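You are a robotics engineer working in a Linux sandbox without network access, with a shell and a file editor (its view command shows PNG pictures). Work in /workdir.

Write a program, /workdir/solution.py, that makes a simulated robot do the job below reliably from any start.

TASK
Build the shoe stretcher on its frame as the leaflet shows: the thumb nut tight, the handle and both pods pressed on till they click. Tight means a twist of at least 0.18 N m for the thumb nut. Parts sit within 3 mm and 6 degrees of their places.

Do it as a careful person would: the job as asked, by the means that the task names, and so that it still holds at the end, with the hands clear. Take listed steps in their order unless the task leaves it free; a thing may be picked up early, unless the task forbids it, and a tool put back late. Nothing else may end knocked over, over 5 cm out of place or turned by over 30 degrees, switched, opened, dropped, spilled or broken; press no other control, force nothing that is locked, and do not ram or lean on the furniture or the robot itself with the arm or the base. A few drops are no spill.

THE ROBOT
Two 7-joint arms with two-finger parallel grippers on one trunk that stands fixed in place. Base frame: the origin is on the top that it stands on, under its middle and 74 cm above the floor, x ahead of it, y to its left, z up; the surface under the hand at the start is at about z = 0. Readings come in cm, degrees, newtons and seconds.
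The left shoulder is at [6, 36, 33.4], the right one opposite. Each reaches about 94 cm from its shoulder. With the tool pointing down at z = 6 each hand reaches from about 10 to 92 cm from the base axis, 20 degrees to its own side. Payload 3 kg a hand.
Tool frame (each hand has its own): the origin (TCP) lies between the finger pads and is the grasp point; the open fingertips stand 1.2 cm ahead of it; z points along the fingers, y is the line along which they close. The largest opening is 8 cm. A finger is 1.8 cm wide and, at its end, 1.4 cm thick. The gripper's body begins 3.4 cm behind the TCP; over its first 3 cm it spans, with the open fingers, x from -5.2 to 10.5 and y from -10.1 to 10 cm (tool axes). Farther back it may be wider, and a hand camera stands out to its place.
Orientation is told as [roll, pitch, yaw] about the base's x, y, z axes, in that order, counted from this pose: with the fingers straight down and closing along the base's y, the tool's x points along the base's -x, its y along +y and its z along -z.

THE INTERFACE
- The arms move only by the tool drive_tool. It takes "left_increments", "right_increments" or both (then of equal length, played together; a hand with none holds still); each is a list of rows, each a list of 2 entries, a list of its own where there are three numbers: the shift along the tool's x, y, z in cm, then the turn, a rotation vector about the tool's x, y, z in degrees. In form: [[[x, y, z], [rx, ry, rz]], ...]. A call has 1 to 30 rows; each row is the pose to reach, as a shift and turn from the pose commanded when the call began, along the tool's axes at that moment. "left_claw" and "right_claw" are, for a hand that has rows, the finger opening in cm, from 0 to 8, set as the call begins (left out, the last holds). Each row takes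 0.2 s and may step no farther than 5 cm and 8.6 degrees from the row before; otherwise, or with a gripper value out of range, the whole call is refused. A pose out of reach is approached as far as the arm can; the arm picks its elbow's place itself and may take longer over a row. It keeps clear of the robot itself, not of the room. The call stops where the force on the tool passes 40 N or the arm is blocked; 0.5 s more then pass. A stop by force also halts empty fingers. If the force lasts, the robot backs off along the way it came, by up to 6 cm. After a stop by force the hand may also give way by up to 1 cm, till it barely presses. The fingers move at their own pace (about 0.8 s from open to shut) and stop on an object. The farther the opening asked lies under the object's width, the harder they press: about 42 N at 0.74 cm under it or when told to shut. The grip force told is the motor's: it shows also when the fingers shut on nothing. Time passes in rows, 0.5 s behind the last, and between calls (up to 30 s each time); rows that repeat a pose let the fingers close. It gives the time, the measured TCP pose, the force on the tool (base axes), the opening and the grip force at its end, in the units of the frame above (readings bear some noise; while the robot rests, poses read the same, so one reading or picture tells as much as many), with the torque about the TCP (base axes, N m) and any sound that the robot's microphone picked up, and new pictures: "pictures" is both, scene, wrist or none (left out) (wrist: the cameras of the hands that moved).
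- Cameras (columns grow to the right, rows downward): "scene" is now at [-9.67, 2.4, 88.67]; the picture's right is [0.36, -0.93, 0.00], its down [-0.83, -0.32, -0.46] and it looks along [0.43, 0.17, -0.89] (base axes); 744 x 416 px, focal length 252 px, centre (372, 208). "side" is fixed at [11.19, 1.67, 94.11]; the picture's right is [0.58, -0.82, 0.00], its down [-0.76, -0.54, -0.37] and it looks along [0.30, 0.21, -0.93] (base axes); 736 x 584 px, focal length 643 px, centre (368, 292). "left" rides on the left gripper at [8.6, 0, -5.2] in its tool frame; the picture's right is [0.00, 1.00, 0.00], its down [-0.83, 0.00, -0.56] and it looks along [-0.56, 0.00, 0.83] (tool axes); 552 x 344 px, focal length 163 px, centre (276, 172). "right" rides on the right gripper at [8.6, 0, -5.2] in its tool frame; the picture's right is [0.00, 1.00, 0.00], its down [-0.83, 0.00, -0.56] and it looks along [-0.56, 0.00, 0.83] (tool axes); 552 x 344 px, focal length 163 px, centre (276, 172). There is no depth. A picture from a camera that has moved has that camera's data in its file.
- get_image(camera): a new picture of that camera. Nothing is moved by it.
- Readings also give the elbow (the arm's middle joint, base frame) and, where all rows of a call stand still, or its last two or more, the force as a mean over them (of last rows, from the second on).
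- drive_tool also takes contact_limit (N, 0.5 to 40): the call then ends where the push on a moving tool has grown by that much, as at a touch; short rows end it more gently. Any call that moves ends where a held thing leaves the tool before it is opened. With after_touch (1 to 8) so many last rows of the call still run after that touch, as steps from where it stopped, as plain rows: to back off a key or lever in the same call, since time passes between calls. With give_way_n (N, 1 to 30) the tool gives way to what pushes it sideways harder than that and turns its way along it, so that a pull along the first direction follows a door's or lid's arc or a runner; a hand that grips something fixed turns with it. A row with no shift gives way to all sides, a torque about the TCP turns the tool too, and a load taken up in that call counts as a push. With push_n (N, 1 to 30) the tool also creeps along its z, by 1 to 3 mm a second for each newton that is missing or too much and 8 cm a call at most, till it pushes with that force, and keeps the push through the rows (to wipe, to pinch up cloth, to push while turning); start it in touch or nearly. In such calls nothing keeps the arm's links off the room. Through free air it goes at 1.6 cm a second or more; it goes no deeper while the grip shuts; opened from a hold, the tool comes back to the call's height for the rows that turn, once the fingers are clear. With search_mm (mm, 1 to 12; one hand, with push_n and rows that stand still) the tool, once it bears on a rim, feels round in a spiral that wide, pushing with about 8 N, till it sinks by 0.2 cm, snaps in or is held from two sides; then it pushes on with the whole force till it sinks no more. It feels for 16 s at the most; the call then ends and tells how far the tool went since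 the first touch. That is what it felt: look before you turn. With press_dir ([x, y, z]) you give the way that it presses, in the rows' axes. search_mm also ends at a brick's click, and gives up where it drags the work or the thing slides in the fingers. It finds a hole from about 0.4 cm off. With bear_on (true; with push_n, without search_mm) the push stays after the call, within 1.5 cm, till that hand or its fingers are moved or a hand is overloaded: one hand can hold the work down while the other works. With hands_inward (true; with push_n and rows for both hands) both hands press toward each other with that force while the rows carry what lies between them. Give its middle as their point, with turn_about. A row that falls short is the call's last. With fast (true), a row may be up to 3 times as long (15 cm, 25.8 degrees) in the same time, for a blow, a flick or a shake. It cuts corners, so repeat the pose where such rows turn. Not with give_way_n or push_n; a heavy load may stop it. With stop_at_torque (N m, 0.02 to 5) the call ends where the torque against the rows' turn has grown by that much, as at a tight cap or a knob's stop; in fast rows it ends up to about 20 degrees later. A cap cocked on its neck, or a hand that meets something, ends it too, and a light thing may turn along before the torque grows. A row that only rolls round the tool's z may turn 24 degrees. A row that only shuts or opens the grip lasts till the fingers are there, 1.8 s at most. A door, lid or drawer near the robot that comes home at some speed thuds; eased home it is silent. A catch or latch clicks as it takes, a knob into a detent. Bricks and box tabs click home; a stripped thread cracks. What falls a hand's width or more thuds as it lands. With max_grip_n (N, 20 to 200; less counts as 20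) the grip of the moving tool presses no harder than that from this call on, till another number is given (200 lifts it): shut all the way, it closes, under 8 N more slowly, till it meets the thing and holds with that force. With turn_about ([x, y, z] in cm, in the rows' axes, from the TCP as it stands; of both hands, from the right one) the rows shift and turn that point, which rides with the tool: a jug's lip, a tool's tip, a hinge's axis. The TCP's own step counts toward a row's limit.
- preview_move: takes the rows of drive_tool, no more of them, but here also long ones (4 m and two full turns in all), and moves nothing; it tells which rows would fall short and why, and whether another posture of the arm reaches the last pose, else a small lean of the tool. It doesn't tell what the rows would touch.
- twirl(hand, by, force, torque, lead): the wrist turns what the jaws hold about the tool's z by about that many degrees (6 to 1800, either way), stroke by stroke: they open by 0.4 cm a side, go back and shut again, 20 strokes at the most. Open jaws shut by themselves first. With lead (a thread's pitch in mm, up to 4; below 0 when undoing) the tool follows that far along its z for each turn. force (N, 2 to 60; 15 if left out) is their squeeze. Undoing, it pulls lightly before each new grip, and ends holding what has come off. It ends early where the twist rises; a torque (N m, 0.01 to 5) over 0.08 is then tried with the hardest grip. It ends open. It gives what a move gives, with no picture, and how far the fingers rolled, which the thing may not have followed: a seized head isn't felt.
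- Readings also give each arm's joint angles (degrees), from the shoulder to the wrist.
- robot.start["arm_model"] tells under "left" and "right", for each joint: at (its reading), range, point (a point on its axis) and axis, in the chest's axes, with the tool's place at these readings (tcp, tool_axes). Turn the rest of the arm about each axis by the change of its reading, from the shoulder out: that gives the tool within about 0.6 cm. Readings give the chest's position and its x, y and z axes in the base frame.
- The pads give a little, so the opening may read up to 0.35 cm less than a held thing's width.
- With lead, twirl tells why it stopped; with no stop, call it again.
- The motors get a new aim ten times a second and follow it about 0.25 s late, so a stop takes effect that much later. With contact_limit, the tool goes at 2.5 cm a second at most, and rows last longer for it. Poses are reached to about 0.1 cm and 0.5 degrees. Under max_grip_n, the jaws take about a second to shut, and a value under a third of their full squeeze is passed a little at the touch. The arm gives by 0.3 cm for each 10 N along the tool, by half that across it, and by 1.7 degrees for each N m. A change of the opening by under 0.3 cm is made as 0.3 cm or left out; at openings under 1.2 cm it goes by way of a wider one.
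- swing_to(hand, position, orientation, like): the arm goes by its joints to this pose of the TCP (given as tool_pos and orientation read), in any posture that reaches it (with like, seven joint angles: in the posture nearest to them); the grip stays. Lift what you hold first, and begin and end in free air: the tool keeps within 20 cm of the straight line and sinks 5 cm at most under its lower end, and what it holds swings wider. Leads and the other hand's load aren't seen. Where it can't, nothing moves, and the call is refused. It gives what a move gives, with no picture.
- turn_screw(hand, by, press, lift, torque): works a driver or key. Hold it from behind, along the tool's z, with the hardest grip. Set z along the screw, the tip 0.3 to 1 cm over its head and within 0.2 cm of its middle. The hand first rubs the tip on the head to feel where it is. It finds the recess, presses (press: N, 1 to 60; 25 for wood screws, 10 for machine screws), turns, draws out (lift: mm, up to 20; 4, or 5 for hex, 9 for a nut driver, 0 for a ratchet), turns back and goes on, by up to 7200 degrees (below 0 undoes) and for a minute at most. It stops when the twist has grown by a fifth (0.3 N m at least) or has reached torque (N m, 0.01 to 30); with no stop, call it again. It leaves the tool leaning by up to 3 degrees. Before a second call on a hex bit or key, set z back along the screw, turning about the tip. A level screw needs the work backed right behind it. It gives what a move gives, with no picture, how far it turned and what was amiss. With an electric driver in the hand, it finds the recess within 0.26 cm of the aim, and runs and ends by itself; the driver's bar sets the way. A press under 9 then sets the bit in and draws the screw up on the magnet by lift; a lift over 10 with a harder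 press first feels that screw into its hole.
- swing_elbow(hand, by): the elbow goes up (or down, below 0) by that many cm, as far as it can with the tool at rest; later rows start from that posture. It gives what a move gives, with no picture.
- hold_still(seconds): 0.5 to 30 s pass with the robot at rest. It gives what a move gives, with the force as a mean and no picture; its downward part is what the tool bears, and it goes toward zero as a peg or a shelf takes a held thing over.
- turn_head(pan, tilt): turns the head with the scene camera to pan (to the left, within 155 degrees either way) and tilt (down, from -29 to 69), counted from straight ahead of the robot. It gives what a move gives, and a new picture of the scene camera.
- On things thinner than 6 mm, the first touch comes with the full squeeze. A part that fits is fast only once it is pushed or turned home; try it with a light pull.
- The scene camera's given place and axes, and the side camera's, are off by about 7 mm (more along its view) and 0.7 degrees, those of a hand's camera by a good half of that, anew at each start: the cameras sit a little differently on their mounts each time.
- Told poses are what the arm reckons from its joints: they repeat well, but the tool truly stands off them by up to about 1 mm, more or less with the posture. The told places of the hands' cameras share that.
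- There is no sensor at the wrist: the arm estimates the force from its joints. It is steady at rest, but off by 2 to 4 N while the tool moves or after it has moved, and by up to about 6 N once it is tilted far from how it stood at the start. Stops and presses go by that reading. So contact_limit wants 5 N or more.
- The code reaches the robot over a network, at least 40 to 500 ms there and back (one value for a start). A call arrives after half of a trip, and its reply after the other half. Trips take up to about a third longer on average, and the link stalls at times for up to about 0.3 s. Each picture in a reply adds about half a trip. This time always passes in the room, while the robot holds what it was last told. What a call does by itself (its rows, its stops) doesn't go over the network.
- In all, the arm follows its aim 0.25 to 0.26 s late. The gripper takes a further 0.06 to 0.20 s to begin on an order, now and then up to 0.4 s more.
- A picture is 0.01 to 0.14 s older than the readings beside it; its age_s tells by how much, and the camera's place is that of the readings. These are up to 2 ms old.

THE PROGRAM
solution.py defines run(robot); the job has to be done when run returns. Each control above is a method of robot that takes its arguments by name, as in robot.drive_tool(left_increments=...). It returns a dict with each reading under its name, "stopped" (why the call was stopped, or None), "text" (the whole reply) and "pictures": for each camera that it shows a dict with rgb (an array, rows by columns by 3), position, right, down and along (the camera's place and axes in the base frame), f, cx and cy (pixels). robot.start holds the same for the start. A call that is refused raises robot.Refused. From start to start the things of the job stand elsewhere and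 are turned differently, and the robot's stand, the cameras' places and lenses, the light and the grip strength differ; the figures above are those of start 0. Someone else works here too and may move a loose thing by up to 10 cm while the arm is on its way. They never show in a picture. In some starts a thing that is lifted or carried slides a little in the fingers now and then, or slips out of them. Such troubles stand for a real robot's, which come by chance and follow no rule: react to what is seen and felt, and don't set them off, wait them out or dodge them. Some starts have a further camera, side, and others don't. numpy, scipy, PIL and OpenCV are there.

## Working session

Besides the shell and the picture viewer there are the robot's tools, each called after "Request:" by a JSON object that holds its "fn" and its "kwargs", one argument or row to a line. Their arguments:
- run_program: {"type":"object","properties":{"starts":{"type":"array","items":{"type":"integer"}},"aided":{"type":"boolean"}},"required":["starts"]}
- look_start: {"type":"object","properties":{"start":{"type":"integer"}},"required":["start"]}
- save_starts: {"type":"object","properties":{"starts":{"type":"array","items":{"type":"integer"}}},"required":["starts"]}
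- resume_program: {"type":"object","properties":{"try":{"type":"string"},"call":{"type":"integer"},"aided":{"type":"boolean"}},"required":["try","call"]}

Start 0 reads:
clock: 0.0
left_tool_pos: [44.42, 50.49, 32.28]
left_orientation: [-0.1, -0.1, 0.2]
left_ft_force: [0.0, 0.0, 0.0]
left_moment: [0.0, 0.0, 0.0]
left_opening: 7.99
left_grip_force: 0.2
left_joint angles: [-20.8, -23.3, 0.1, 144.3, 0.1, 59.0, -20.5]
left_elbow: [1.41, 34.3, 65.71]
right_tool_pos: [53.05, 2.68, 30.14]
right_orientation: [0.0, 0.1, 0.0]
right_ft_force: [0.0, 0.0, 0.0]
right_moment: [0.0, 0.0, 0.0]
right_opening: 7.99
right_grip_force: 0.0
right_joint angles: [35.0, 12.0, 4.7, 107.6, -1.1, 60.5, 40.1]
right_elbow: [17.6, -27.12, 62.61]
chest position: [-0.0, 0.01, 33.39]
chest axes: [[1.0, 0.0004, 0.0], [-0.0004, 1.0, 0.0], [0.0, 0.0, 1.0]]
head pan, tilt: [20.8, 62.4]
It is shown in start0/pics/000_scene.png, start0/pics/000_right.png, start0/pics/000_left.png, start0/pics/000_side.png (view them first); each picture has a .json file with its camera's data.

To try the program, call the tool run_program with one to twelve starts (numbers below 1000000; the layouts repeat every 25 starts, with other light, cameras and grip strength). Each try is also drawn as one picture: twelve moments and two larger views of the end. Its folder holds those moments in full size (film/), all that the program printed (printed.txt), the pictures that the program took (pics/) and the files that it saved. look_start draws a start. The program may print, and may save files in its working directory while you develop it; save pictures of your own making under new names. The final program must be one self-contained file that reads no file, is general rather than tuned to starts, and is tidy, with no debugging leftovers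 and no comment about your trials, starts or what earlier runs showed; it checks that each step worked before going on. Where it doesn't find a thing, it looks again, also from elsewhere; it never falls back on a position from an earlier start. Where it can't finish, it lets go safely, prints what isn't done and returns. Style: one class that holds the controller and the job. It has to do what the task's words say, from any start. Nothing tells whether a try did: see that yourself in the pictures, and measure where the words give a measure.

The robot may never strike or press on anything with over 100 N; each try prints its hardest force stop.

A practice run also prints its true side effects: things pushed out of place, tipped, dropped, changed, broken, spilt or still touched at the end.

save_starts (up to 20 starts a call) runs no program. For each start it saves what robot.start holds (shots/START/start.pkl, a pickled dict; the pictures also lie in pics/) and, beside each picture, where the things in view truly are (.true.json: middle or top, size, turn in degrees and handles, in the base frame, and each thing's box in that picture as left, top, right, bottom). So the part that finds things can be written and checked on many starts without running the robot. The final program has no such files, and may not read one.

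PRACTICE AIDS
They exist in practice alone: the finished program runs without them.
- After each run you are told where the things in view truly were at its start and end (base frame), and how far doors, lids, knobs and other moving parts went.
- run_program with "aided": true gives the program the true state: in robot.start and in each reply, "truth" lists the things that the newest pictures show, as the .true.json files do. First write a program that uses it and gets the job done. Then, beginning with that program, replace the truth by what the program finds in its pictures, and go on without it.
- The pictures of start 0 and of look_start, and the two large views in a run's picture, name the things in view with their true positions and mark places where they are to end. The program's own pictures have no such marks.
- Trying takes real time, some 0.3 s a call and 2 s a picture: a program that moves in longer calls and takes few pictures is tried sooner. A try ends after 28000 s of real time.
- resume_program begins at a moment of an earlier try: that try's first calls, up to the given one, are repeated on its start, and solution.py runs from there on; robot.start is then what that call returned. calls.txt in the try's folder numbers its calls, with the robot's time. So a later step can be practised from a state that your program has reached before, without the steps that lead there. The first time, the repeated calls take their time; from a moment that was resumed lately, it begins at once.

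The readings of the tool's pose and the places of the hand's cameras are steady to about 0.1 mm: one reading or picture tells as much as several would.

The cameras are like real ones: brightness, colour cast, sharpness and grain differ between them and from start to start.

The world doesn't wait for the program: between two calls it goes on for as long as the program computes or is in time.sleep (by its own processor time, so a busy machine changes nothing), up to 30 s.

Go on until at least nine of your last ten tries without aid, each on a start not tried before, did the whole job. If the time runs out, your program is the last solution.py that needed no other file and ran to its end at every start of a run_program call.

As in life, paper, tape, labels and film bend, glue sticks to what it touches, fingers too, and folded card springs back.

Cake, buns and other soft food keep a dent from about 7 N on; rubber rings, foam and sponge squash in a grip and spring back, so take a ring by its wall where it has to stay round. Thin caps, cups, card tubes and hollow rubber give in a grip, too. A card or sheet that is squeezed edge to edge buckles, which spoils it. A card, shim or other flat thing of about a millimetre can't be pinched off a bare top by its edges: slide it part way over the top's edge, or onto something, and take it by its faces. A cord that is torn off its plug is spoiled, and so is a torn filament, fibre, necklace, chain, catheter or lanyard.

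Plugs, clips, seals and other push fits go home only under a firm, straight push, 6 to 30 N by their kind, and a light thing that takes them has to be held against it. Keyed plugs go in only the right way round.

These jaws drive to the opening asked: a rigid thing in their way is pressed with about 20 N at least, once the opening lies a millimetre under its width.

```bash
cd /workdir; ls -laR . | head -50; cat start0/pics/*.json; nproc; free -g; python3 -V; pip list 2>/dev/null
```

```text
.:
total 16
drwxr-xr-x  4 agent agent 4096 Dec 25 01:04 .
drwxr-xr-x 22 root  root  4096 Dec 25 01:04 ..
drwxr-xr-x  2 agent agent 4096 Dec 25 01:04 pics
drwxr-xr-x  3 agent agent 4096 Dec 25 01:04 start0

./pics:
total 8
drwxr-xr-x 2 agent agent 4096 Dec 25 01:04 .
drwxr-xr-x 4 agent agent 4096 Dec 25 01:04 ..

./start0:
total 12
drwxr-xr-x 3 agent agent 4096 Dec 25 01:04 .
drwxr-xr-x 4 agent agent 4096 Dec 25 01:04 ..
drwxr-xr-x 2 agent agent 4096 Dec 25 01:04 pics

./start0/pics:
total 1796
drwxr-xr-x 2 agent agent   4096 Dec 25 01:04 .
drwxr-xr-x 3 agent agent   4096 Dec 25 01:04 ..
-rw-r--r-- 1 agent agent    191 Jan  1  1970 000_left.json
-rw-r--r-- 1 agent agent 290609 Jan  1  1970 000_left.png
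-rw-r--r-- 1 agent agent    191 Jan  1  1970 000_right.json
-rw-r--r-- 1 agent agent 321012 Jan  1  1970 000_right.png
-rw-r--r-- 1 agent agent    191 Jan  1  1970 000_scene.json
-rw-r--r-- 1 agent agent 502757 Jan  1  1970 000_scene.png
-rw-r--r-- 1 agent agent    193 Jan  1  1970 000_side.json
-rw-r--r-- 1 agent agent 696043 Jan  1  1970 000_side.png
{"position": [35.88, 50.39, 37.49], "right": [-0.004, 1.0, -0.0011], "down": [0.827, 0.0039, 0.5622], "along": [0.5622, 0.0013, -0.8271], "f": 162.9, "cx": 276.0, "cy": 172.0, "age_s": 0.037}{"position": [44.37, 2.69, 35.51], "right": [-0.0006, 1.0, 0.0007], "down": [0.8281, 0.0001, 0.5606], "along": [0.5606, 0.0008, -0.8281], "f": 162.9, "cx": 276.0, "cy": 172.0, "age_s": 0.052}{"position": [-9.67, 2.4, 88.67], "right": [0.3556, -0.9346, 0.0], "down": [-0.8279, -0.315, -0.4641], "along": [0.4337, 0.165, -0.8858], "f": 251.5, "cx": 372.0, "cy": 208.0, "age_s": 0.056}{"position": [11.19, 1.67, 94.11], "right": [0.577, -0.8168, 0.0], "down": [-0.7592, -0.5363, -0.3687], "along": [0.3011, 0.2127, -0.9296], "f": 643.4, "cx": 368.0, "cy": 292.0, "age_s": 0.075}2
               total        used        free      shared  buff/cache   available
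Mem:               3           0           3           0           0           3
Swap:              0           0           0
Python 3.13.15
```

View /workdir/start0/pics/000_scene.png

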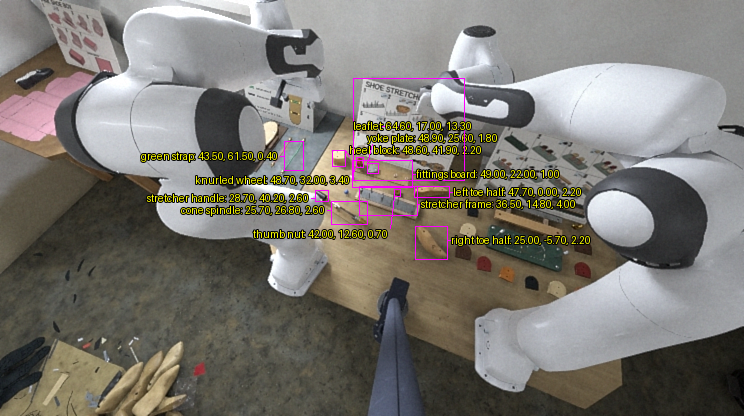

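View /workdir/start0/pics/000_side.png

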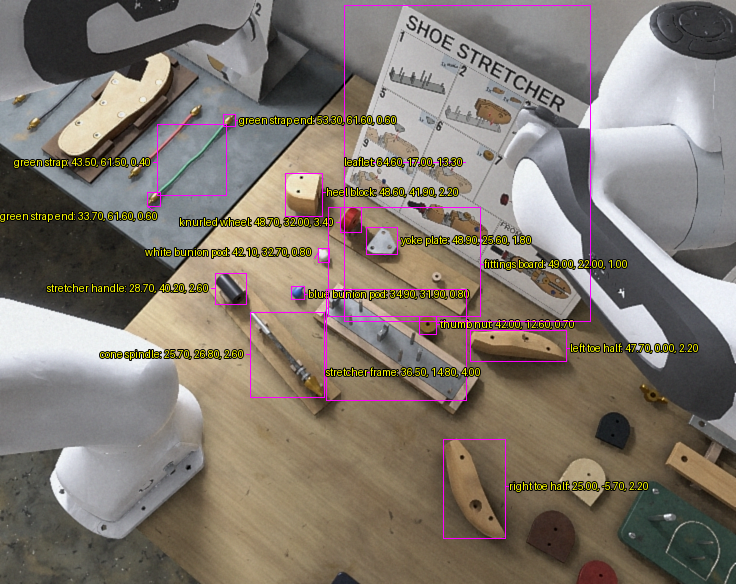

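View /workdir/start0/pics/000_left.png

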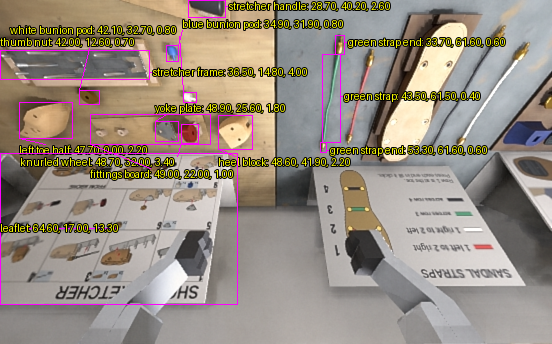

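View /workdir/start0/pics/000_right.png

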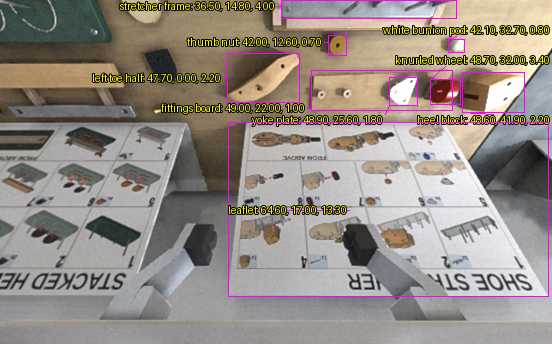

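Request:
{"fn": "save_starts", "kwargs": {
  "starts": [0,1,2,3,4,5,6,7,8,9,10,11,12,13,14,15,16,17,18,19]
}}

```text
shots/0: start.pkl, pics/000_scene.true.json, pics/000_right.true.json, pics/000_left.true.json, pics/000_side.true.json
shots/1: start.pkl, pics/000_scene.true.json, pics/000_right.true.json, pics/000_left.true.json, pics/000_side.true.json
shots/2: start.pkl, pics/000_scene.true.json, pics/000_right.true.json, pics/000_left.true.json, pics/000_side.true.json
shots/3: start.pkl, pics/000_scene.true.json, pics/000_right.true.json, pics/000_left.true.json, pics/000_side.true.json
shots/4: start.pkl, pics/000_scene.true.json, pics/000_right.true.json, pics/000_left.true.json, pics/000_side.true.json
shots/5: start.pkl, pics/000_scene.true.json, pics/000_right.true.json, pics/000_left.true.json, pics/000_side.true.json
shots/6: start.pkl, pics/000_scene.true.json, pics/000_right.true.json, pics/000_left.true.json, pics/000_side.true.json
shots/7: start.pkl, pics/000_scene.true.json, pics/000_right.true.json, pics/000_left.true.json, pics/000_side.true.json
shots/8: start.pkl, pics/000_scene.true.json, pics/000_right.true.json, pics/000_left.true.json, pics/000_side.true.json
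shots/9: start.pkl, pics/000_scene.true.json, pics/000_right.true.json, pics/000_left.true.json, pics/000_side.true.json
shots/10: start.pkl, pics/000_scene.true.json, pics/000_right.true.json, pics/000_left.true.json, pics/000_side.true.json
shots/11: start.pkl, pics/000_scene.true.json, pics/000_right.true.json, pics/000_left.true.json, pics/000_side.true.json
shots/12: start.pkl, pics/000_scene.true.json, pics/000_right.true.json, pics/000_left.true.json, pics/000_side.true.json
shots/13: start.pkl, pics/000_scene.true.json, pics/000_right.true.json, pics/000_left.true.json, pics/000_side.true.json
shots/14: start.pkl, pics/000_scene.true.json, pics/000_right.true.json, pics/000_left.true.json, pics/000_side.true.json
shots/15: start.pkl, pics/000_scene.true.json, pics/000_right.true.json, pics/000_left.true.json, pics/000_side.true.json
shots/16: start.pkl, pics/000_scene.true.json, pics/000_right.true.json, pics/000_left.true.json, pics/000_side.true.json
shots/17: start.pkl, pics/000_scene.true.json, pics/000_right.true.json, pics/000_left.true.json, pics/000_side.true.json
shots/18: start.pkl, pics/000_scene.true.json, pics/000_right.true.json, pics/000_left.true.json, pics/000_side.true.json
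shots/19: start.pkl, pics/000_scene.true.json, pics/000_right.true.json, pics/000_left.true.json, pics/000_side.true.json
```

```bash
cd /workdir; ls -R shots | head -40; python3 -c "
import numpy, scipy, cv2, PIL; print(numpy.__version__, scipy.__version__, cv2.__version__, PIL.__version__)"; python3 -c "import matplotlib" ; which gcc g++ cc
```

```text
shots:
0
1
10
11
12
13
14
15
16
17
18
19
2
3
4
5
6
7
8
9

shots/0:
pics
start.pkl

shots/0/pics:
000_left.json
000_left.png
000_left.true.json
000_right.json
000_right.png
000_right.true.json
000_scene.json
000_scene.png
000_scene.true.json
000_side.json
000_side.png
000_side.true.json

2.3.5 1.16.1 4.12.0 12.3.0Traceback (most recent call last):
  File "<string>", line 1, in <module>
    import matplotlib
ModuleNotFoundError: No module named 'matplotlib'
which: no gcc in (/usr/local/sbin:/usr/local/bin:/usr/sbin:/usr/bin:/sbin:/bin)
which: no g++ in (/usr/local/sbin:/usr/local/bin:/usr/sbin:/usr/bin:/sbin:/bin)
which: no cc in (/usr/local/sbin:/usr/local/bin:/usr/sbin:/usr/bin:/sbin:/bin)
```

```bash
cd /workdir; cat shots/0/pics/000_side.true.json; echo; python3 -c "
import pickle
d=pickle.load(open('shots/0/start.pkl','rb'))
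for k,v in d.items():
    if k=='pictures': print({c:{kk:(vv.shape if kk=='rgb' else vv) for kk,vv in p.items()} for c,p in v.items()})
    else: print(k,repr(v))
"
```

```text
{"time_s": 0.0, "things": [{"name": "left toe half", "centre": [47.7, 0.0, 2.2], "size": [14.0, 3.8, 4.4], "yaw": -60.0, "tilt": 0, "foot_top_z": [0.0, 4.4], "box": [470, 330, 566, 361]}, {"name": "right toe half", "centre": [25.0, -5.7, 2.2], "size": [14.0, 3.8, 4.4], "yaw": -121.0, "tilt": 0, "foot_top_z": [0.0, 4.4], "box": [443, 439, 505, 538]}, {"name": "heel block", "centre": [48.6, 41.9, 2.2], "size": [5.5, 5.8, 4.4], "yaw": -63.0, "tilt": 0, "foot_top_z": [0.0, 4.4], "box": [285, 173, 322, 216]}, {"name": "cone spindle", "centre": [25.7, 26.8, 2.6], "size": [2.0, 2.0, 16.8], "yaw": 77.0, "tilt": 90, "foot_top_z": [1.6, 3.7], "box": [250, 312, 324, 397]}, {"name": "knurled wheel", "centre": [48.7, 32.0, 3.4], "size": [3.8, 3.8, 1.4], "yaw": 92.0, "tilt": 90, "foot_top_z": [1.5, 5.3], "box": [340, 207, 361, 232]}, {"name": "yoke plate", "centre": [48.9, 25.6, 1.8], "size": [3.9, 4.6, 0.3], "yaw": -88.0, "tilt": 0, "foot_top_z": [1.6, 1.9], "box": [366, 227, 397, 254]}, {"name": "thumb nut", "centre": [42.0, 12.6, 0.7], "size": [2.6, 2.6, 1.4], "yaw": -20.0, "tilt": 0, "foot_top_z": [0.0, 1.4], "box": [419, 316, 436, 334]}, {"name": "stretcher handle", "centre": [28.7, 40.2, 2.6], "size": [2.5, 2.5, 4.7], "yaw": 77.0, "tilt": 92, "foot_top_z": [1.2, 3.9], "box": [215, 273, 246, 304]}, {"name": "white bunion pod", "centre": [42.1, 32.7, 0.8], "size": [1.6, 1.6, 2.3], "yaw": -110.0, "tilt": 90, "foot_top_z": [0.0, 1.6], "box": [318, 248, 329, 262]}, {"name": "blue bunion pod", "centre": [34.9, 31.9, 0.8], "size": [1.6, 1.6, 2.3], "yaw": 176.0, "tilt": 90, "foot_top_z": [0.0, 1.6], "box": [291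, 286, 304, 299]}, {"name": "leaflet", "centre": [64.6, 17.0, 13.3], "size": [42.0, 19.3, 26.5], "yaw": -90.0, "tilt": 0, "foot_top_z": [0.0, 26.5], "box": [344, 5, 590, 321]}, {"name": "green strap", "centre": [43.5, 61.5, 0.4], "corners": [[35.0, 61.6, 0.6], [35.0, 61.6, 0.6], [52.0, 61.6, 0.6], [52.0, 61.6, 0.6]], "top_z": 0.6, "box": [157, 124, 226, 195]}, {"name": "green strap end", "centre": [53.3, 61.6, 0.6], "size": [1.2, 1.2, 2.6], "yaw": -90.0, "tilt": 90, "foot_top_z": [-0.1, 1.3], "box": [223, 114, 235, 126]}, {"name": "green strap end", "centre": [33.7, 61.6, 0.6], "size": [1.2, 1.2, 2.6], "yaw": -90.0, "tilt": 90, "foot_top_z": [-0.1, 1.3], "box": [147, 192, 160, 206]}, {"name": "stretcher frame", "centre": [36.5, 14.8, 4.0], "size": [23.1, 4.2, 5.9], "yaw": -90.0, "tilt": 0, "foot_top_z": [1.0, 6.9], "box": [326, 289, 466, 400]}, {"name": "fittings board", "centre": [49.0, 22.0, 1.0], "size": [25.0, 6.0, 2.1], "yaw": -88.0, "tilt": 0, "foot_top_z": [0.0, 2.1], "box": [328, 207, 480, 316]}]}
stopped None
text 'clock: 0.0\nleft_tool_pos: [44.42, 50.49, 32.28]\nleft_orientation: [-0.1, -0.1, 0.2]\nleft_ft_force: [0.0, 0.0, 0.0]\nleft_moment: [0.0, 0.0, 0.0]\nleft_opening: 7.99\nleft_grip_force: 0.2\nleft_joint angles: [-20.8, -23.3, 0.1, 144.3, 0.1, 59.0, -20.5]\nleft_elbow: [1.41, 34.3, 65.71]\nright_tool_pos: [53.05, 2.68, 30.14]\nright_orientation: [0.0, 0.1, 0.0]\nright_ft_force: [0.0, 0.0, 0.0]\nright_moment: [0.0, 0.0, 0.0]\nright_opening: 7.99\nright_grip_force: 0.0\nright_joint angles: [35.0, 12.0, 4.7, 107.6, -1.1, 60.5, 40.1]\nright_elbow: [17.6, -27.12, 62.61]\nchest position: [-0.0, 0.01, 33.39]\nchest axes: [[1.0, 0.0004, 0.0], [-0.0004, 1.0, 0.0], [0.0, 0.0, 1.0]]\nhead pan, tilt: [20.8, 62.4]'
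clock 0.0
left_tool_pos [44.42, 50.49, 32.28]
left_orientation [-0.1, -0.1, 0.2]
left_ft_force [0.0, 0.0, 0.0]
left_moment [0.0, 0.0, 0.0]
left_opening 7.99
left_grip_force 0.2
left_joint angles [-20.8, -23.3, 0.1, 144.3, 0.1, 59.0, -20.5]
left_elbow [1.41, 34.3, 65.71]
right_tool_pos [53.05, 2.68, 30.14]
right_orientation [0.0, 0.1, 0.0]
right_ft_force [0.0, 0.0, 0.0]
right_moment [0.0, 0.0, 0.0]
right_opening 7.99
right_grip_force 0.0
right_joint angles [35.0, 12.0, 4.7, 107.6, -1.1, 60.5, 40.1]
right_elbow [17.6, -27.12, 62.61]
chest position [-0.0, 0.01, 33.39]
chest axes [[1.0, 0.0004, 0.0], [-0.0004, 1.0, 0.0], [0.0, 0.0, 1.0]]
head pan, tilt [20.8, 62.4]
{'scene': {'position': array([-9.67,  2.4 , 88.67]), 'right': array([ 0.3556, -0.9346,  0.    ]), 'down': array([-0.8279, -0.315 , -0.4641]), 'along': array([ 0.4337,  0.165 , -0.8858]), 'f': 251.5, 'cx': 372.0, 'cy': 208.0, 'age_s': 0.056, 'rgb': (416, 744, 3)}, 'right': {'position': array([44.37,  2.69, 35.51]), 'right': array([-6.e-04,  1.e+00,  7.e-04]), 'down': array([8.281e-01, 1.000e-04, 5.606e-01]), 'along': array([ 5.606e-01,  8.000e-04, -8.281e-01]), 'f': 162.9, 'cx': 276.0, 'cy': 172.0, 'age_s': 0.052, 'rgb': (344, 552, 3)}, 'left': {'position': array([35.88, 50.39, 37.49]), 'right': array([-0.004 ,  1.    , -0.0011]), 'down': array([0.827 , 0.0039, 0.5622]), 'along': array([ 0.5622,  0.0013, -0.8271]), 'f': 162.9, 'cx': 276.0, 'cy': 172.0, 'age_s': 0.037, 'rgb': (344, 552, 3)}, 'side': {'position': array([11.19,  1.67, 94.11]), 'right': array([ 0.577 , -0.8168,  0.    ]), 'down': array([-0.7592, -0.5363, -0.3687]), 'along': array([ 0.3011,  0.2127, -0.9296]), 'f': 643.4, 'cx': 368.0, 'cy': 292.0, 'age_s': 0.075, 'rgb': (584, 736, 3)}}
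arm_model {'left': {'at': [-20.76, -23.26, 0.1, 144.27, 0.13, 58.95, -20.53], 'range': [[-164.0, 164.0], [-99.0, 99.0], [-164.0, 164.0], [6.0, 174.0], [-164.0, 164.0], [-33.0, 179.0], [-209.0, 119.0]], 'point': [[6.0, 36.0, 0.0], [6.0, 36.0, 0.0], [-5.67, 31.58, 29.04], [1.43, 34.25, 32.29], [36.19, 47.38, 19.58], [36.19, 47.38, 19.58], [44.43, 50.48, 8.88]], 'axis': [[0.0, 0.0, -1.0], [-0.3545, 0.9351, 0.0], [0.3692, 0.14, -0.9187], [-0.353, 0.9356, 0.0007], [-0.8018, -0.3028, 0.5152], [-0.354, 0.9352, -0.0012], [-0.001, 0.0009, 1.0]], 'slides': [False, False, False, False, False, False, False], 'tcp': [44.44, 50.47, -1.12], 'tool_axes': [[-1.0, -0.0036, -0.001], [-0.0036, 1.0, -0.0009], [0.001, -0.0009, -1.0]]}, 'right': {'at': [34.96, 11.98, 4.72, 107.61, -1.05, 60.47, 40.09], 'range': [[-164.0, 164.0], [-99.0, 99.0], [-164.0, 164.0], [6.0, 174.0], [-164.0, 164.0], [-33.0, 179.0], [-209.0, 119.0]], 'point': [[6.0, -36.0, 0.0], [6.0, -36.0, 0.0], [11.38, -32.24, 30.91], [17.58, -27.08, 29.21], [46.34, -3.05, 17.45], [46.34, -3.05, 17.45], [53.06, 2.63, 6.74]], 'axis': [[0.0, 0.0, 1.0], [-0.573, 0.8195, 0.0], [0.1702, 0.119, 0.9782], [-0.637, 0.7707, 0.0171], [0.6651, 0.5607, -0.4932], [-0.6441, 0.765, 0.0011], [-0.0009, 0.0007, -1.0]], 'slides': [False, False, False, False, False, False, False], 'tcp': [53.05, 2.64, -3.26], 'tool_axes': [[-1.0, -0.0001, 0.0009], [-0.0001, 1.0, 0.0007], [-0.0009, 0.0007, -1.0]]}}
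```

```bash
cd /workdir; cat > t_truth.py <<'E'
import json,glob,pickle,sys
for s in range(25):
    T={}
    fs=glob.glob(f'shots/{s}/pics/*.true.json')
    if not fs: continue
    for f in fs:
        for t in json.load(open(f))['things']: T[t['name']]=t
    d=pickle.load(open(f'shots/{s}/start.pkl','rb'))
    print('==',s,list(d['pictures']),d['left_tool_pos'],d['right_tool_pos'],d['head pan, tilt'], d['pictures']['right']['f'], d['pictures']['right']['rgb'].shape)
    for n in sorted(T):
        t=T[n]
        if 'strap' in n: continue
        print('  ',n,t['centre'],t.get('size'),t.get('yaw'),t.get('tilt'))
E
python3 t_truth.py | head -130
```

```text
== 0 ['scene', 'right', 'left', 'side'] [44.42, 50.49, 32.28] [53.05, 2.68, 30.14] [20.8, 62.4] 162.9 (344, 552, 3)
   blue bunion pod [34.9, 31.9, 0.8] [1.6, 1.6, 2.3] 176.0 90
   cone spindle [25.7, 26.8, 2.6] [2.0, 2.0, 16.8] 77.0 90
   fittings board [49.0, 22.0, 1.0] [25.0, 6.0, 2.1] -88.0 0
   heel block [48.6, 41.9, 2.2] [5.5, 5.8, 4.4] -63.0 0
   knurled wheel [48.7, 32.0, 3.4] [3.8, 3.8, 1.4] 92.0 90
   leaflet [64.6, 17.0, 13.3] [42.0, 19.3, 26.5] -90.0 0
   left toe half [47.7, 0.0, 2.2] [14.0, 3.8, 4.4] -60.0 0
   right toe half [25.0, -5.7, 2.2] [14.0, 3.8, 4.4] -121.0 0
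   stretcher frame [36.5, 14.8, 4.0] [23.1, 4.2, 5.9] -90.0 0
   stretcher handle [28.7, 40.2, 2.6] [2.5, 2.5, 4.7] 77.0 92
   thumb nut [42.0, 12.6, 0.7] [2.6, 2.6, 1.4] -20.0 0
   white bunion pod [42.1, 32.7, 0.8] [1.6, 1.6, 2.3] -110.0 90
   yoke plate [48.9, 25.6, 1.8] [3.9, 4.6, 0.3] -88.0 0
== 1 ['scene', 'right', 'left', 'side'] [38.98, 53.03, 27.64] [54.05, 5.45, 25.13] [30.3, 63.3] 162.9 (344, 552, 3)
   blue bunion pod [36.8, -6.9, 0.8] [1.6, 1.6, 2.3] 134.0 90
   cone spindle [27.8, 25.8, 2.6] [2.0, 2.0, 16.8] 88.0 90
   heel block [38.8, 43.5, 2.2] [5.5, 5.8, 4.4] -154.0 0
   knurled wheel [49.8, 35.5, 3.4] [3.8, 3.8, 1.4] 148.0 90
   leaflet [64.6, 17.0, 13.3] [42.0, 19.3, 26.5] -90.0 0
   left toe half [46.1, 3.6, 2.2] [14.0, 3.8, 4.4] -88.0 0
   right toe half [23.9, 3.3, 2.2] [14.0, 3.8, 4.4] -97.0 0
   stretcher frame [36.5, 14.8, 4.0] [23.1, 4.2, 5.9] -90.0 0
   stretcher handle [28.2, 39.5, 2.6] [2.5, 2.5, 4.7] 88.0 92
   thumb nut [46.7, 15.4, 1.1] [2.6, 2.6, 1.4] 96.0 46
   white bunion pod [29.6, 9.7, 0.8] [1.6, 1.6, 2.3] -5.0 90
   yoke plate [49.9, 29.2, 1.8] [3.9, 4.6, 0.3] -89.0 0
== 2 ['scene', 'right', 'left', 'side'] [36.67, 42.64, 31.08] [55.27, 1.74, 29.54] [21.4, 63.8] 162.9 (344, 552, 3)
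   blue bunion pod [31.3, -8.0, 0.8] [1.6, 1.6, 2.3] 84.0 90
   cone spindle [24.1, 20.3, 2.6] [2.0, 2.0, 16.8] 87.0 90
   fittings board [46.4, 19.9, 1.0] [25.0, 6.0, 2.1] -83.0 0
   heel block [48.1, 39.9, 2.2] [5.5, 5.8, 4.4] 6.0 0
   knurled wheel [45.2, 29.8, 3.4] [3.8, 3.8, 1.4] 97.0 90
   leaflet [64.6, 12.0, 13.3] [42.0, 19.3, 26.5] -90.0 0
   left toe half [44.9, -10.6, 2.2] [14.0, 3.8, 4.4] -79.0 0
   right toe half [21.5, -8.0, 2.2] [14.0, 3.8, 4.4] -98.0 0
   stretcher frame [36.5, 9.8, 4.0] [23.1, 4.2, 5.9] -90.0 0
   stretcher handle [24.8, 34.0, 2.6] [2.5, 2.5, 4.7] 87.0 92
   thumb nut [28.9, 1.8, 0.7] [2.6, 2.6, 1.4] -125.0 0
   white bunion pod [27.6, 20.5, 0.8] [1.6, 1.6, 2.3] -11.0 90
   yoke plate [45.9, 23.5, 1.8] [3.9, 4.6, 0.3] -83.0 0
== 3 ['scene', 'right', 'left', 'side'] [41.67, 55.69, 25.81] [55.61, 6.75, 35.51] [14.2, 64.1] 162.9 (344, 552, 3)
   blue bunion pod [40.4, -9.7, 0.8] [1.6, 1.6, 2.3] -120.0 90
   cone spindle [28.0, 24.7, 2.6] [2.0, 2.0, 16.8] 88.0 90
   heel block [40.3, 37.7, 2.2] [5.5, 5.8, 4.4] 172.0 0
   knurled wheel [47.0, 28.8, 3.4] [3.8, 3.8, 1.4] 94.0 90
   left toe half [52.3, -4.1, 2.2] [14.0, 3.8, 4.4] -90.0 0
   right toe half [23.6, -4.7, 2.2] [14.0, 3.8, 4.4] -85.0 0
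   stretcher handle [28.6, 38.5, 2.6] [2.5, 2.5, 4.7] 88.0 92
   thumb nut [11.3, 18.3, 0.7] [2.6, 2.6, 1.4] -21.0 0
   white bunion pod [15.5, 10.6, 0.8] [1.6, 1.6, 2.3] -41.0 90
   yoke plate [47.5, 22.5, 1.8] [3.9, 4.6, 0.3] -86.0 0
== 4 ['scene', 'right', 'left', 'side'] [45.12, 49.77, 33.87] [55.67, 5.23, 27.98] [5.0, 60.8] 162.9 (344, 552, 3)
   blue bunion pod [30.3, 6.4, 0.8] [1.6, 1.6, 2.3] 149.0 90
   cone spindle [18.8, 18.5, 2.6] [2.0, 2.0, 16.8] 78.0 90
   fittings board [44.7, 17.8, 1.0] [25.0, 6.0, 2.1] -89.0 0
   heel block [45.6, 40.7, 2.2] [5.5, 5.8, 4.4] -85.0 0
   knurled wheel [44.6, 27.8, 3.4] [3.8, 3.8, 1.4] 91.0 90
   leaflet [64.6, 12.0, 13.3] [42.0, 19.3, 26.5] -90.0 0
   left toe half [49.2, -9.4, 2.2] [14.0, 3.8, 4.4] -109.0 0
   right toe half [19.3, -1.5, 2.2] [14.0, 3.8, 4.4] -88.0 0
   stretcher frame [36.5, 9.8, 4.0] [23.1, 4.2, 5.9] -90.0 0
   stretcher handle [21.6, 32.0, 2.6] [2.5, 2.5, 4.7] 78.0 92
   thumb nut [30.9, 30.0, 0.7] [2.6, 2.6, 1.4] 9.0 0
   white bunion pod [26.6, 0.0, 0.8] [1.6, 1.6, 2.3] -89.0 90
   yoke plate [44.7, 21.5, 1.8] [3.9, 4.6, 0.3] -89.0 0
== 5 ['scene', 'right', 'left', 'side'] [41.65, 47.54, 35.78] [53.11, 1.18, 34.3] [16.8, 65.2] 162.9 (344, 552, 3)
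   blue bunion pod [36.3, 31.7, 0.8] [1.6, 1.6, 2.3] 5.0 90
   cone spindle [28.3, 19.6, 2.6] [2.0, 2.0, 16.8] 89.0 90
   heel block [43.3, 42.3, 2.2] [5.5, 5.8, 4.4] -8.0 0
   knurled wheel [45.4, 27.7, 3.4] [3.8, 3.8, 1.4] 85.0 90
   leaflet [64.6, 12.0, 13.3] [42.0, 19.3, 26.5] -90.0 0
   left toe half [48.7, -7.5, 2.2] [14.0, 3.8, 4.4] -88.0 0
   right toe half [15.6, 1.5, 2.2] [14.0, 3.8, 4.4] -119.0 0
   stretcher frame [36.5, 9.8, 4.0] [23.1, 4.2, 5.9] -90.0 0
   stretcher handle [28.7, 33.3, 2.6] [2.5, 2.5, 4.7] 89.0 92
   thumb nut [45.4, 34.7, 0.7] [2.6, 2.6, 1.4] 178.0 0
   white bunion pod [50.4, 14.3, 0.8] [1.6, 1.6, 2.3] 58.0 90
   yoke plate [44.9, 21.3, 1.8] [3.9, 4.6, 0.3] -94.0 0
== 6 ['scene', 'right', 'left', 'side'] [33.78, 41.79, 32.52] [55.6, 6.51, 34.2] [31.7, 59.5] 162.9 (344, 552, 3)
   blue bunion pod [38.8, 14.4, 0.8] [1.6, 1.6, 2.3] -28.0 90
   cone spindle [21.9, 36.4, 2.6] [2.0, 2.0, 16.8] 113.0 90
   fittings board [45.0, 37.7, 1.0] [25.0, 6.0, 2.1] -90.0 0
   heel block [48.3, 55.8, 2.2] [5.5, 5.8, 4.4] 108.0 0
   knurled wheel [44.9, 47.7, 3.4] [3.8, 3.8, 1.4] 90.0 90
   leaflet [64.6, 32.0, 13.3] [42.0, 19.3, 26.5] -90.0 0
   left toe half [45.6, 11.0, 2.2] [14.0, 3.8, 4.4] -88.0 0
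   right toe half [26.7, 11.2, 2.2] [14.0, 3.8, 4.4] -75.0 0
   rubber top piece [45.0, -3.0, 0.4] [4.3, 4.7, 0.8] -80.0 0
   spindle rest [20.5, 39.7, 1.2] [26.0, 5.2, 2.4] -67.0 0
   stretcher frame [36.5, 29.8, 4.0] [23.1, 4.2, 5.9] -90.0 0
   stretcher handle [16.6, 49.0, 2.6] [2.5, 2.5, 4.7] 113.0 92
   thumb nut [36.3, 50.1, 0.7] [2.6, 2.6, 1.4] -173.0 0
   white bunion pod [34.7, 59.5, 0.8] [1.6, 1.6, 2.3] -65.0 90
   wing nut [52.3, -5.1, 1.2] [4.4, 1.7, 2.3] -90.0 0
   yoke plate [45.0, 41.4, 1.8] [3.9, 4.6, 0.3] -90.0 0
== 7 ['scene', 'right', 'left', 'side'] [39.36, 46.92, 28.88] [57.8, 6.9, 32.67] [16.2, 62.9] 162.9 (344, 552, 3)
   blue bunion pod [22.1, 15.6, 0.8] [1.6, 1.6, 2.3] -62.0 90
   cone spindle [23.5, 28.5, 2.6] [2.0, 2.0, 16.8] 112.0 90
   fittings board [45.3, 22.9, 1.0] [25.0, 6.0, 2.1] -88.0 0
   heel block [28.2, 50.8, 2.2] [5.5, 5.8, 4.4] -106.0 0
   knurled wheel [45.0, 32.9, 3.4] [3.8, 3.8, 1.4] 92.0 90
   leaflet [64.6, 22.0, 13.3] [42.0, 19.3, 26.5] -90.0 0
   left toe half [50.4, -1.3, 2.2] [14.0, 3.8, 4.4] -91.0 0
   right toe half [23.3, 5.3, 2.2] [14.0, 3.8, 4.4] -117.0 0
   spindle rest [22.2, 31.9, 1.2] [26.0, 5.2, 2.4] -68.0 0
   stretcher handle [18.4, 41.3, 2.6] [2.5, 2.5, 4.7] 112.0 92
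   thumb nut [49.3, 45.2, 0.7] [2.6, 2.6, 1.4] 173.0 0
   white bunion pod [47.1, 39.1, 0.8] [1.6, 1.6, 2.3] -103.0 90
   yoke plate [45.2, 26.6, 1.8] [3.9, 4.6, 0.3] -88.0 0
== 8 ['scene', 'right', 'left', 'side'] [43.33, 46.65, 33.01] [60.52, 9.17, 32.71] [13.7, 62.7] 162.9 (344, 552, 3)
   blue bunion pod [41.6, -5.5, 0.8] [1.6, 1.6, 2.3] -86.0 90
   cone spindle [18.5, 16.8, 2.6] [2.0, 2.0, 16.8] 73.0 90
   fittings board [49.1, 18.4, 1.0] [25.0, 6.0, 2.1] -86.0 0
   heel block [34.4, 32.2, 2.2] [5.5, 5.8, 4.4] -42.0 0
   knurled wheel [48.5, 28.4, 3.4] [3.8, 3.8, 1.4] 94.0 90
   leaflet [64.6, 12.0, 13.3] [42.0, 19.3, 26.5] -90.0 0
   left toe half [50.5, -8.2, 2.2] [14.0, 3.8, 4.4] -89.0 0
   right toe half [27.5, -9.5, 2.2] [14.0, 3.8, 4.4] -121.0 0
   stretcher handle [22.5, 30.0, 2.6] [2.5, 2.5, 4.7] 73.0 92
   thumb nut [41.9, 31.4, 0.7] [2.6, 2.6, 1.4] -110.0 0
   white bunion pod [42.9, 36.3, 0.8] [1.6, 1.6, 2.3] 123.0 90
   yoke plate [48.9, 22.0, 1.8] [3.9, 4.6, 0.3] -86.0 0
== 9 ['scene', 'right', 'left', 'side'] [50.82, 31.86, 24.79] [55.51, -7.51, 30.99] [13.3, 63.9] 162.9 (344, 552, 3)
   blue bunion pod [50.0, 35.7, 0.8] [1.6, 1.6, 2.3] 9.0 90
   cone spindle [26.6, 19.9, 2.6] [2.0, 2.0, 16.8] 82.0 90
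   fittings board [48.7, 19.2, 1.0] [25.0, 6.0, 2.1] -83.0 0
   heel block [10.2, 10.8, 2.2] [5.5, 5.8, 4.4] -41.0 0
   knurled wheel [47.4, 29.1, 3.4] [3.8, 3.8, 1.4] 97.0 90
   leaflet [64.6, 12.0, 13.3] [42.0, 19.3, 26.5] -90.0 0Exception ignored on flushing sys.stdout:
BrokenPipeError: [Errno 32] Broken pipe
```

Request:
{"fn": "save_starts", "kwargs": {
  "starts": [20,21,22,23,24]
}}

```text
shots/20: start.pkl, pics/000_scene.true.json, pics/000_right.true.json, pics/000_left.true.json, pics/000_side.true.json
shots/21: start.pkl, pics/000_scene.true.json, pics/000_right.true.json, pics/000_left.true.json, pics/000_side.true.json
shots/22: start.pkl, pics/000_scene.true.json, pics/000_right.true.json, pics/000_left.true.json, pics/000_side.true.json
shots/23: start.pkl, pics/000_scene.true.json, pics/000_right.true.json, pics/000_left.true.json, pics/000_side.true.json
shots/24: start.pkl, pics/000_scene.true.json, pics/000_right.true.json, pics/000_left.true.json, pics/000_side.true.json
```

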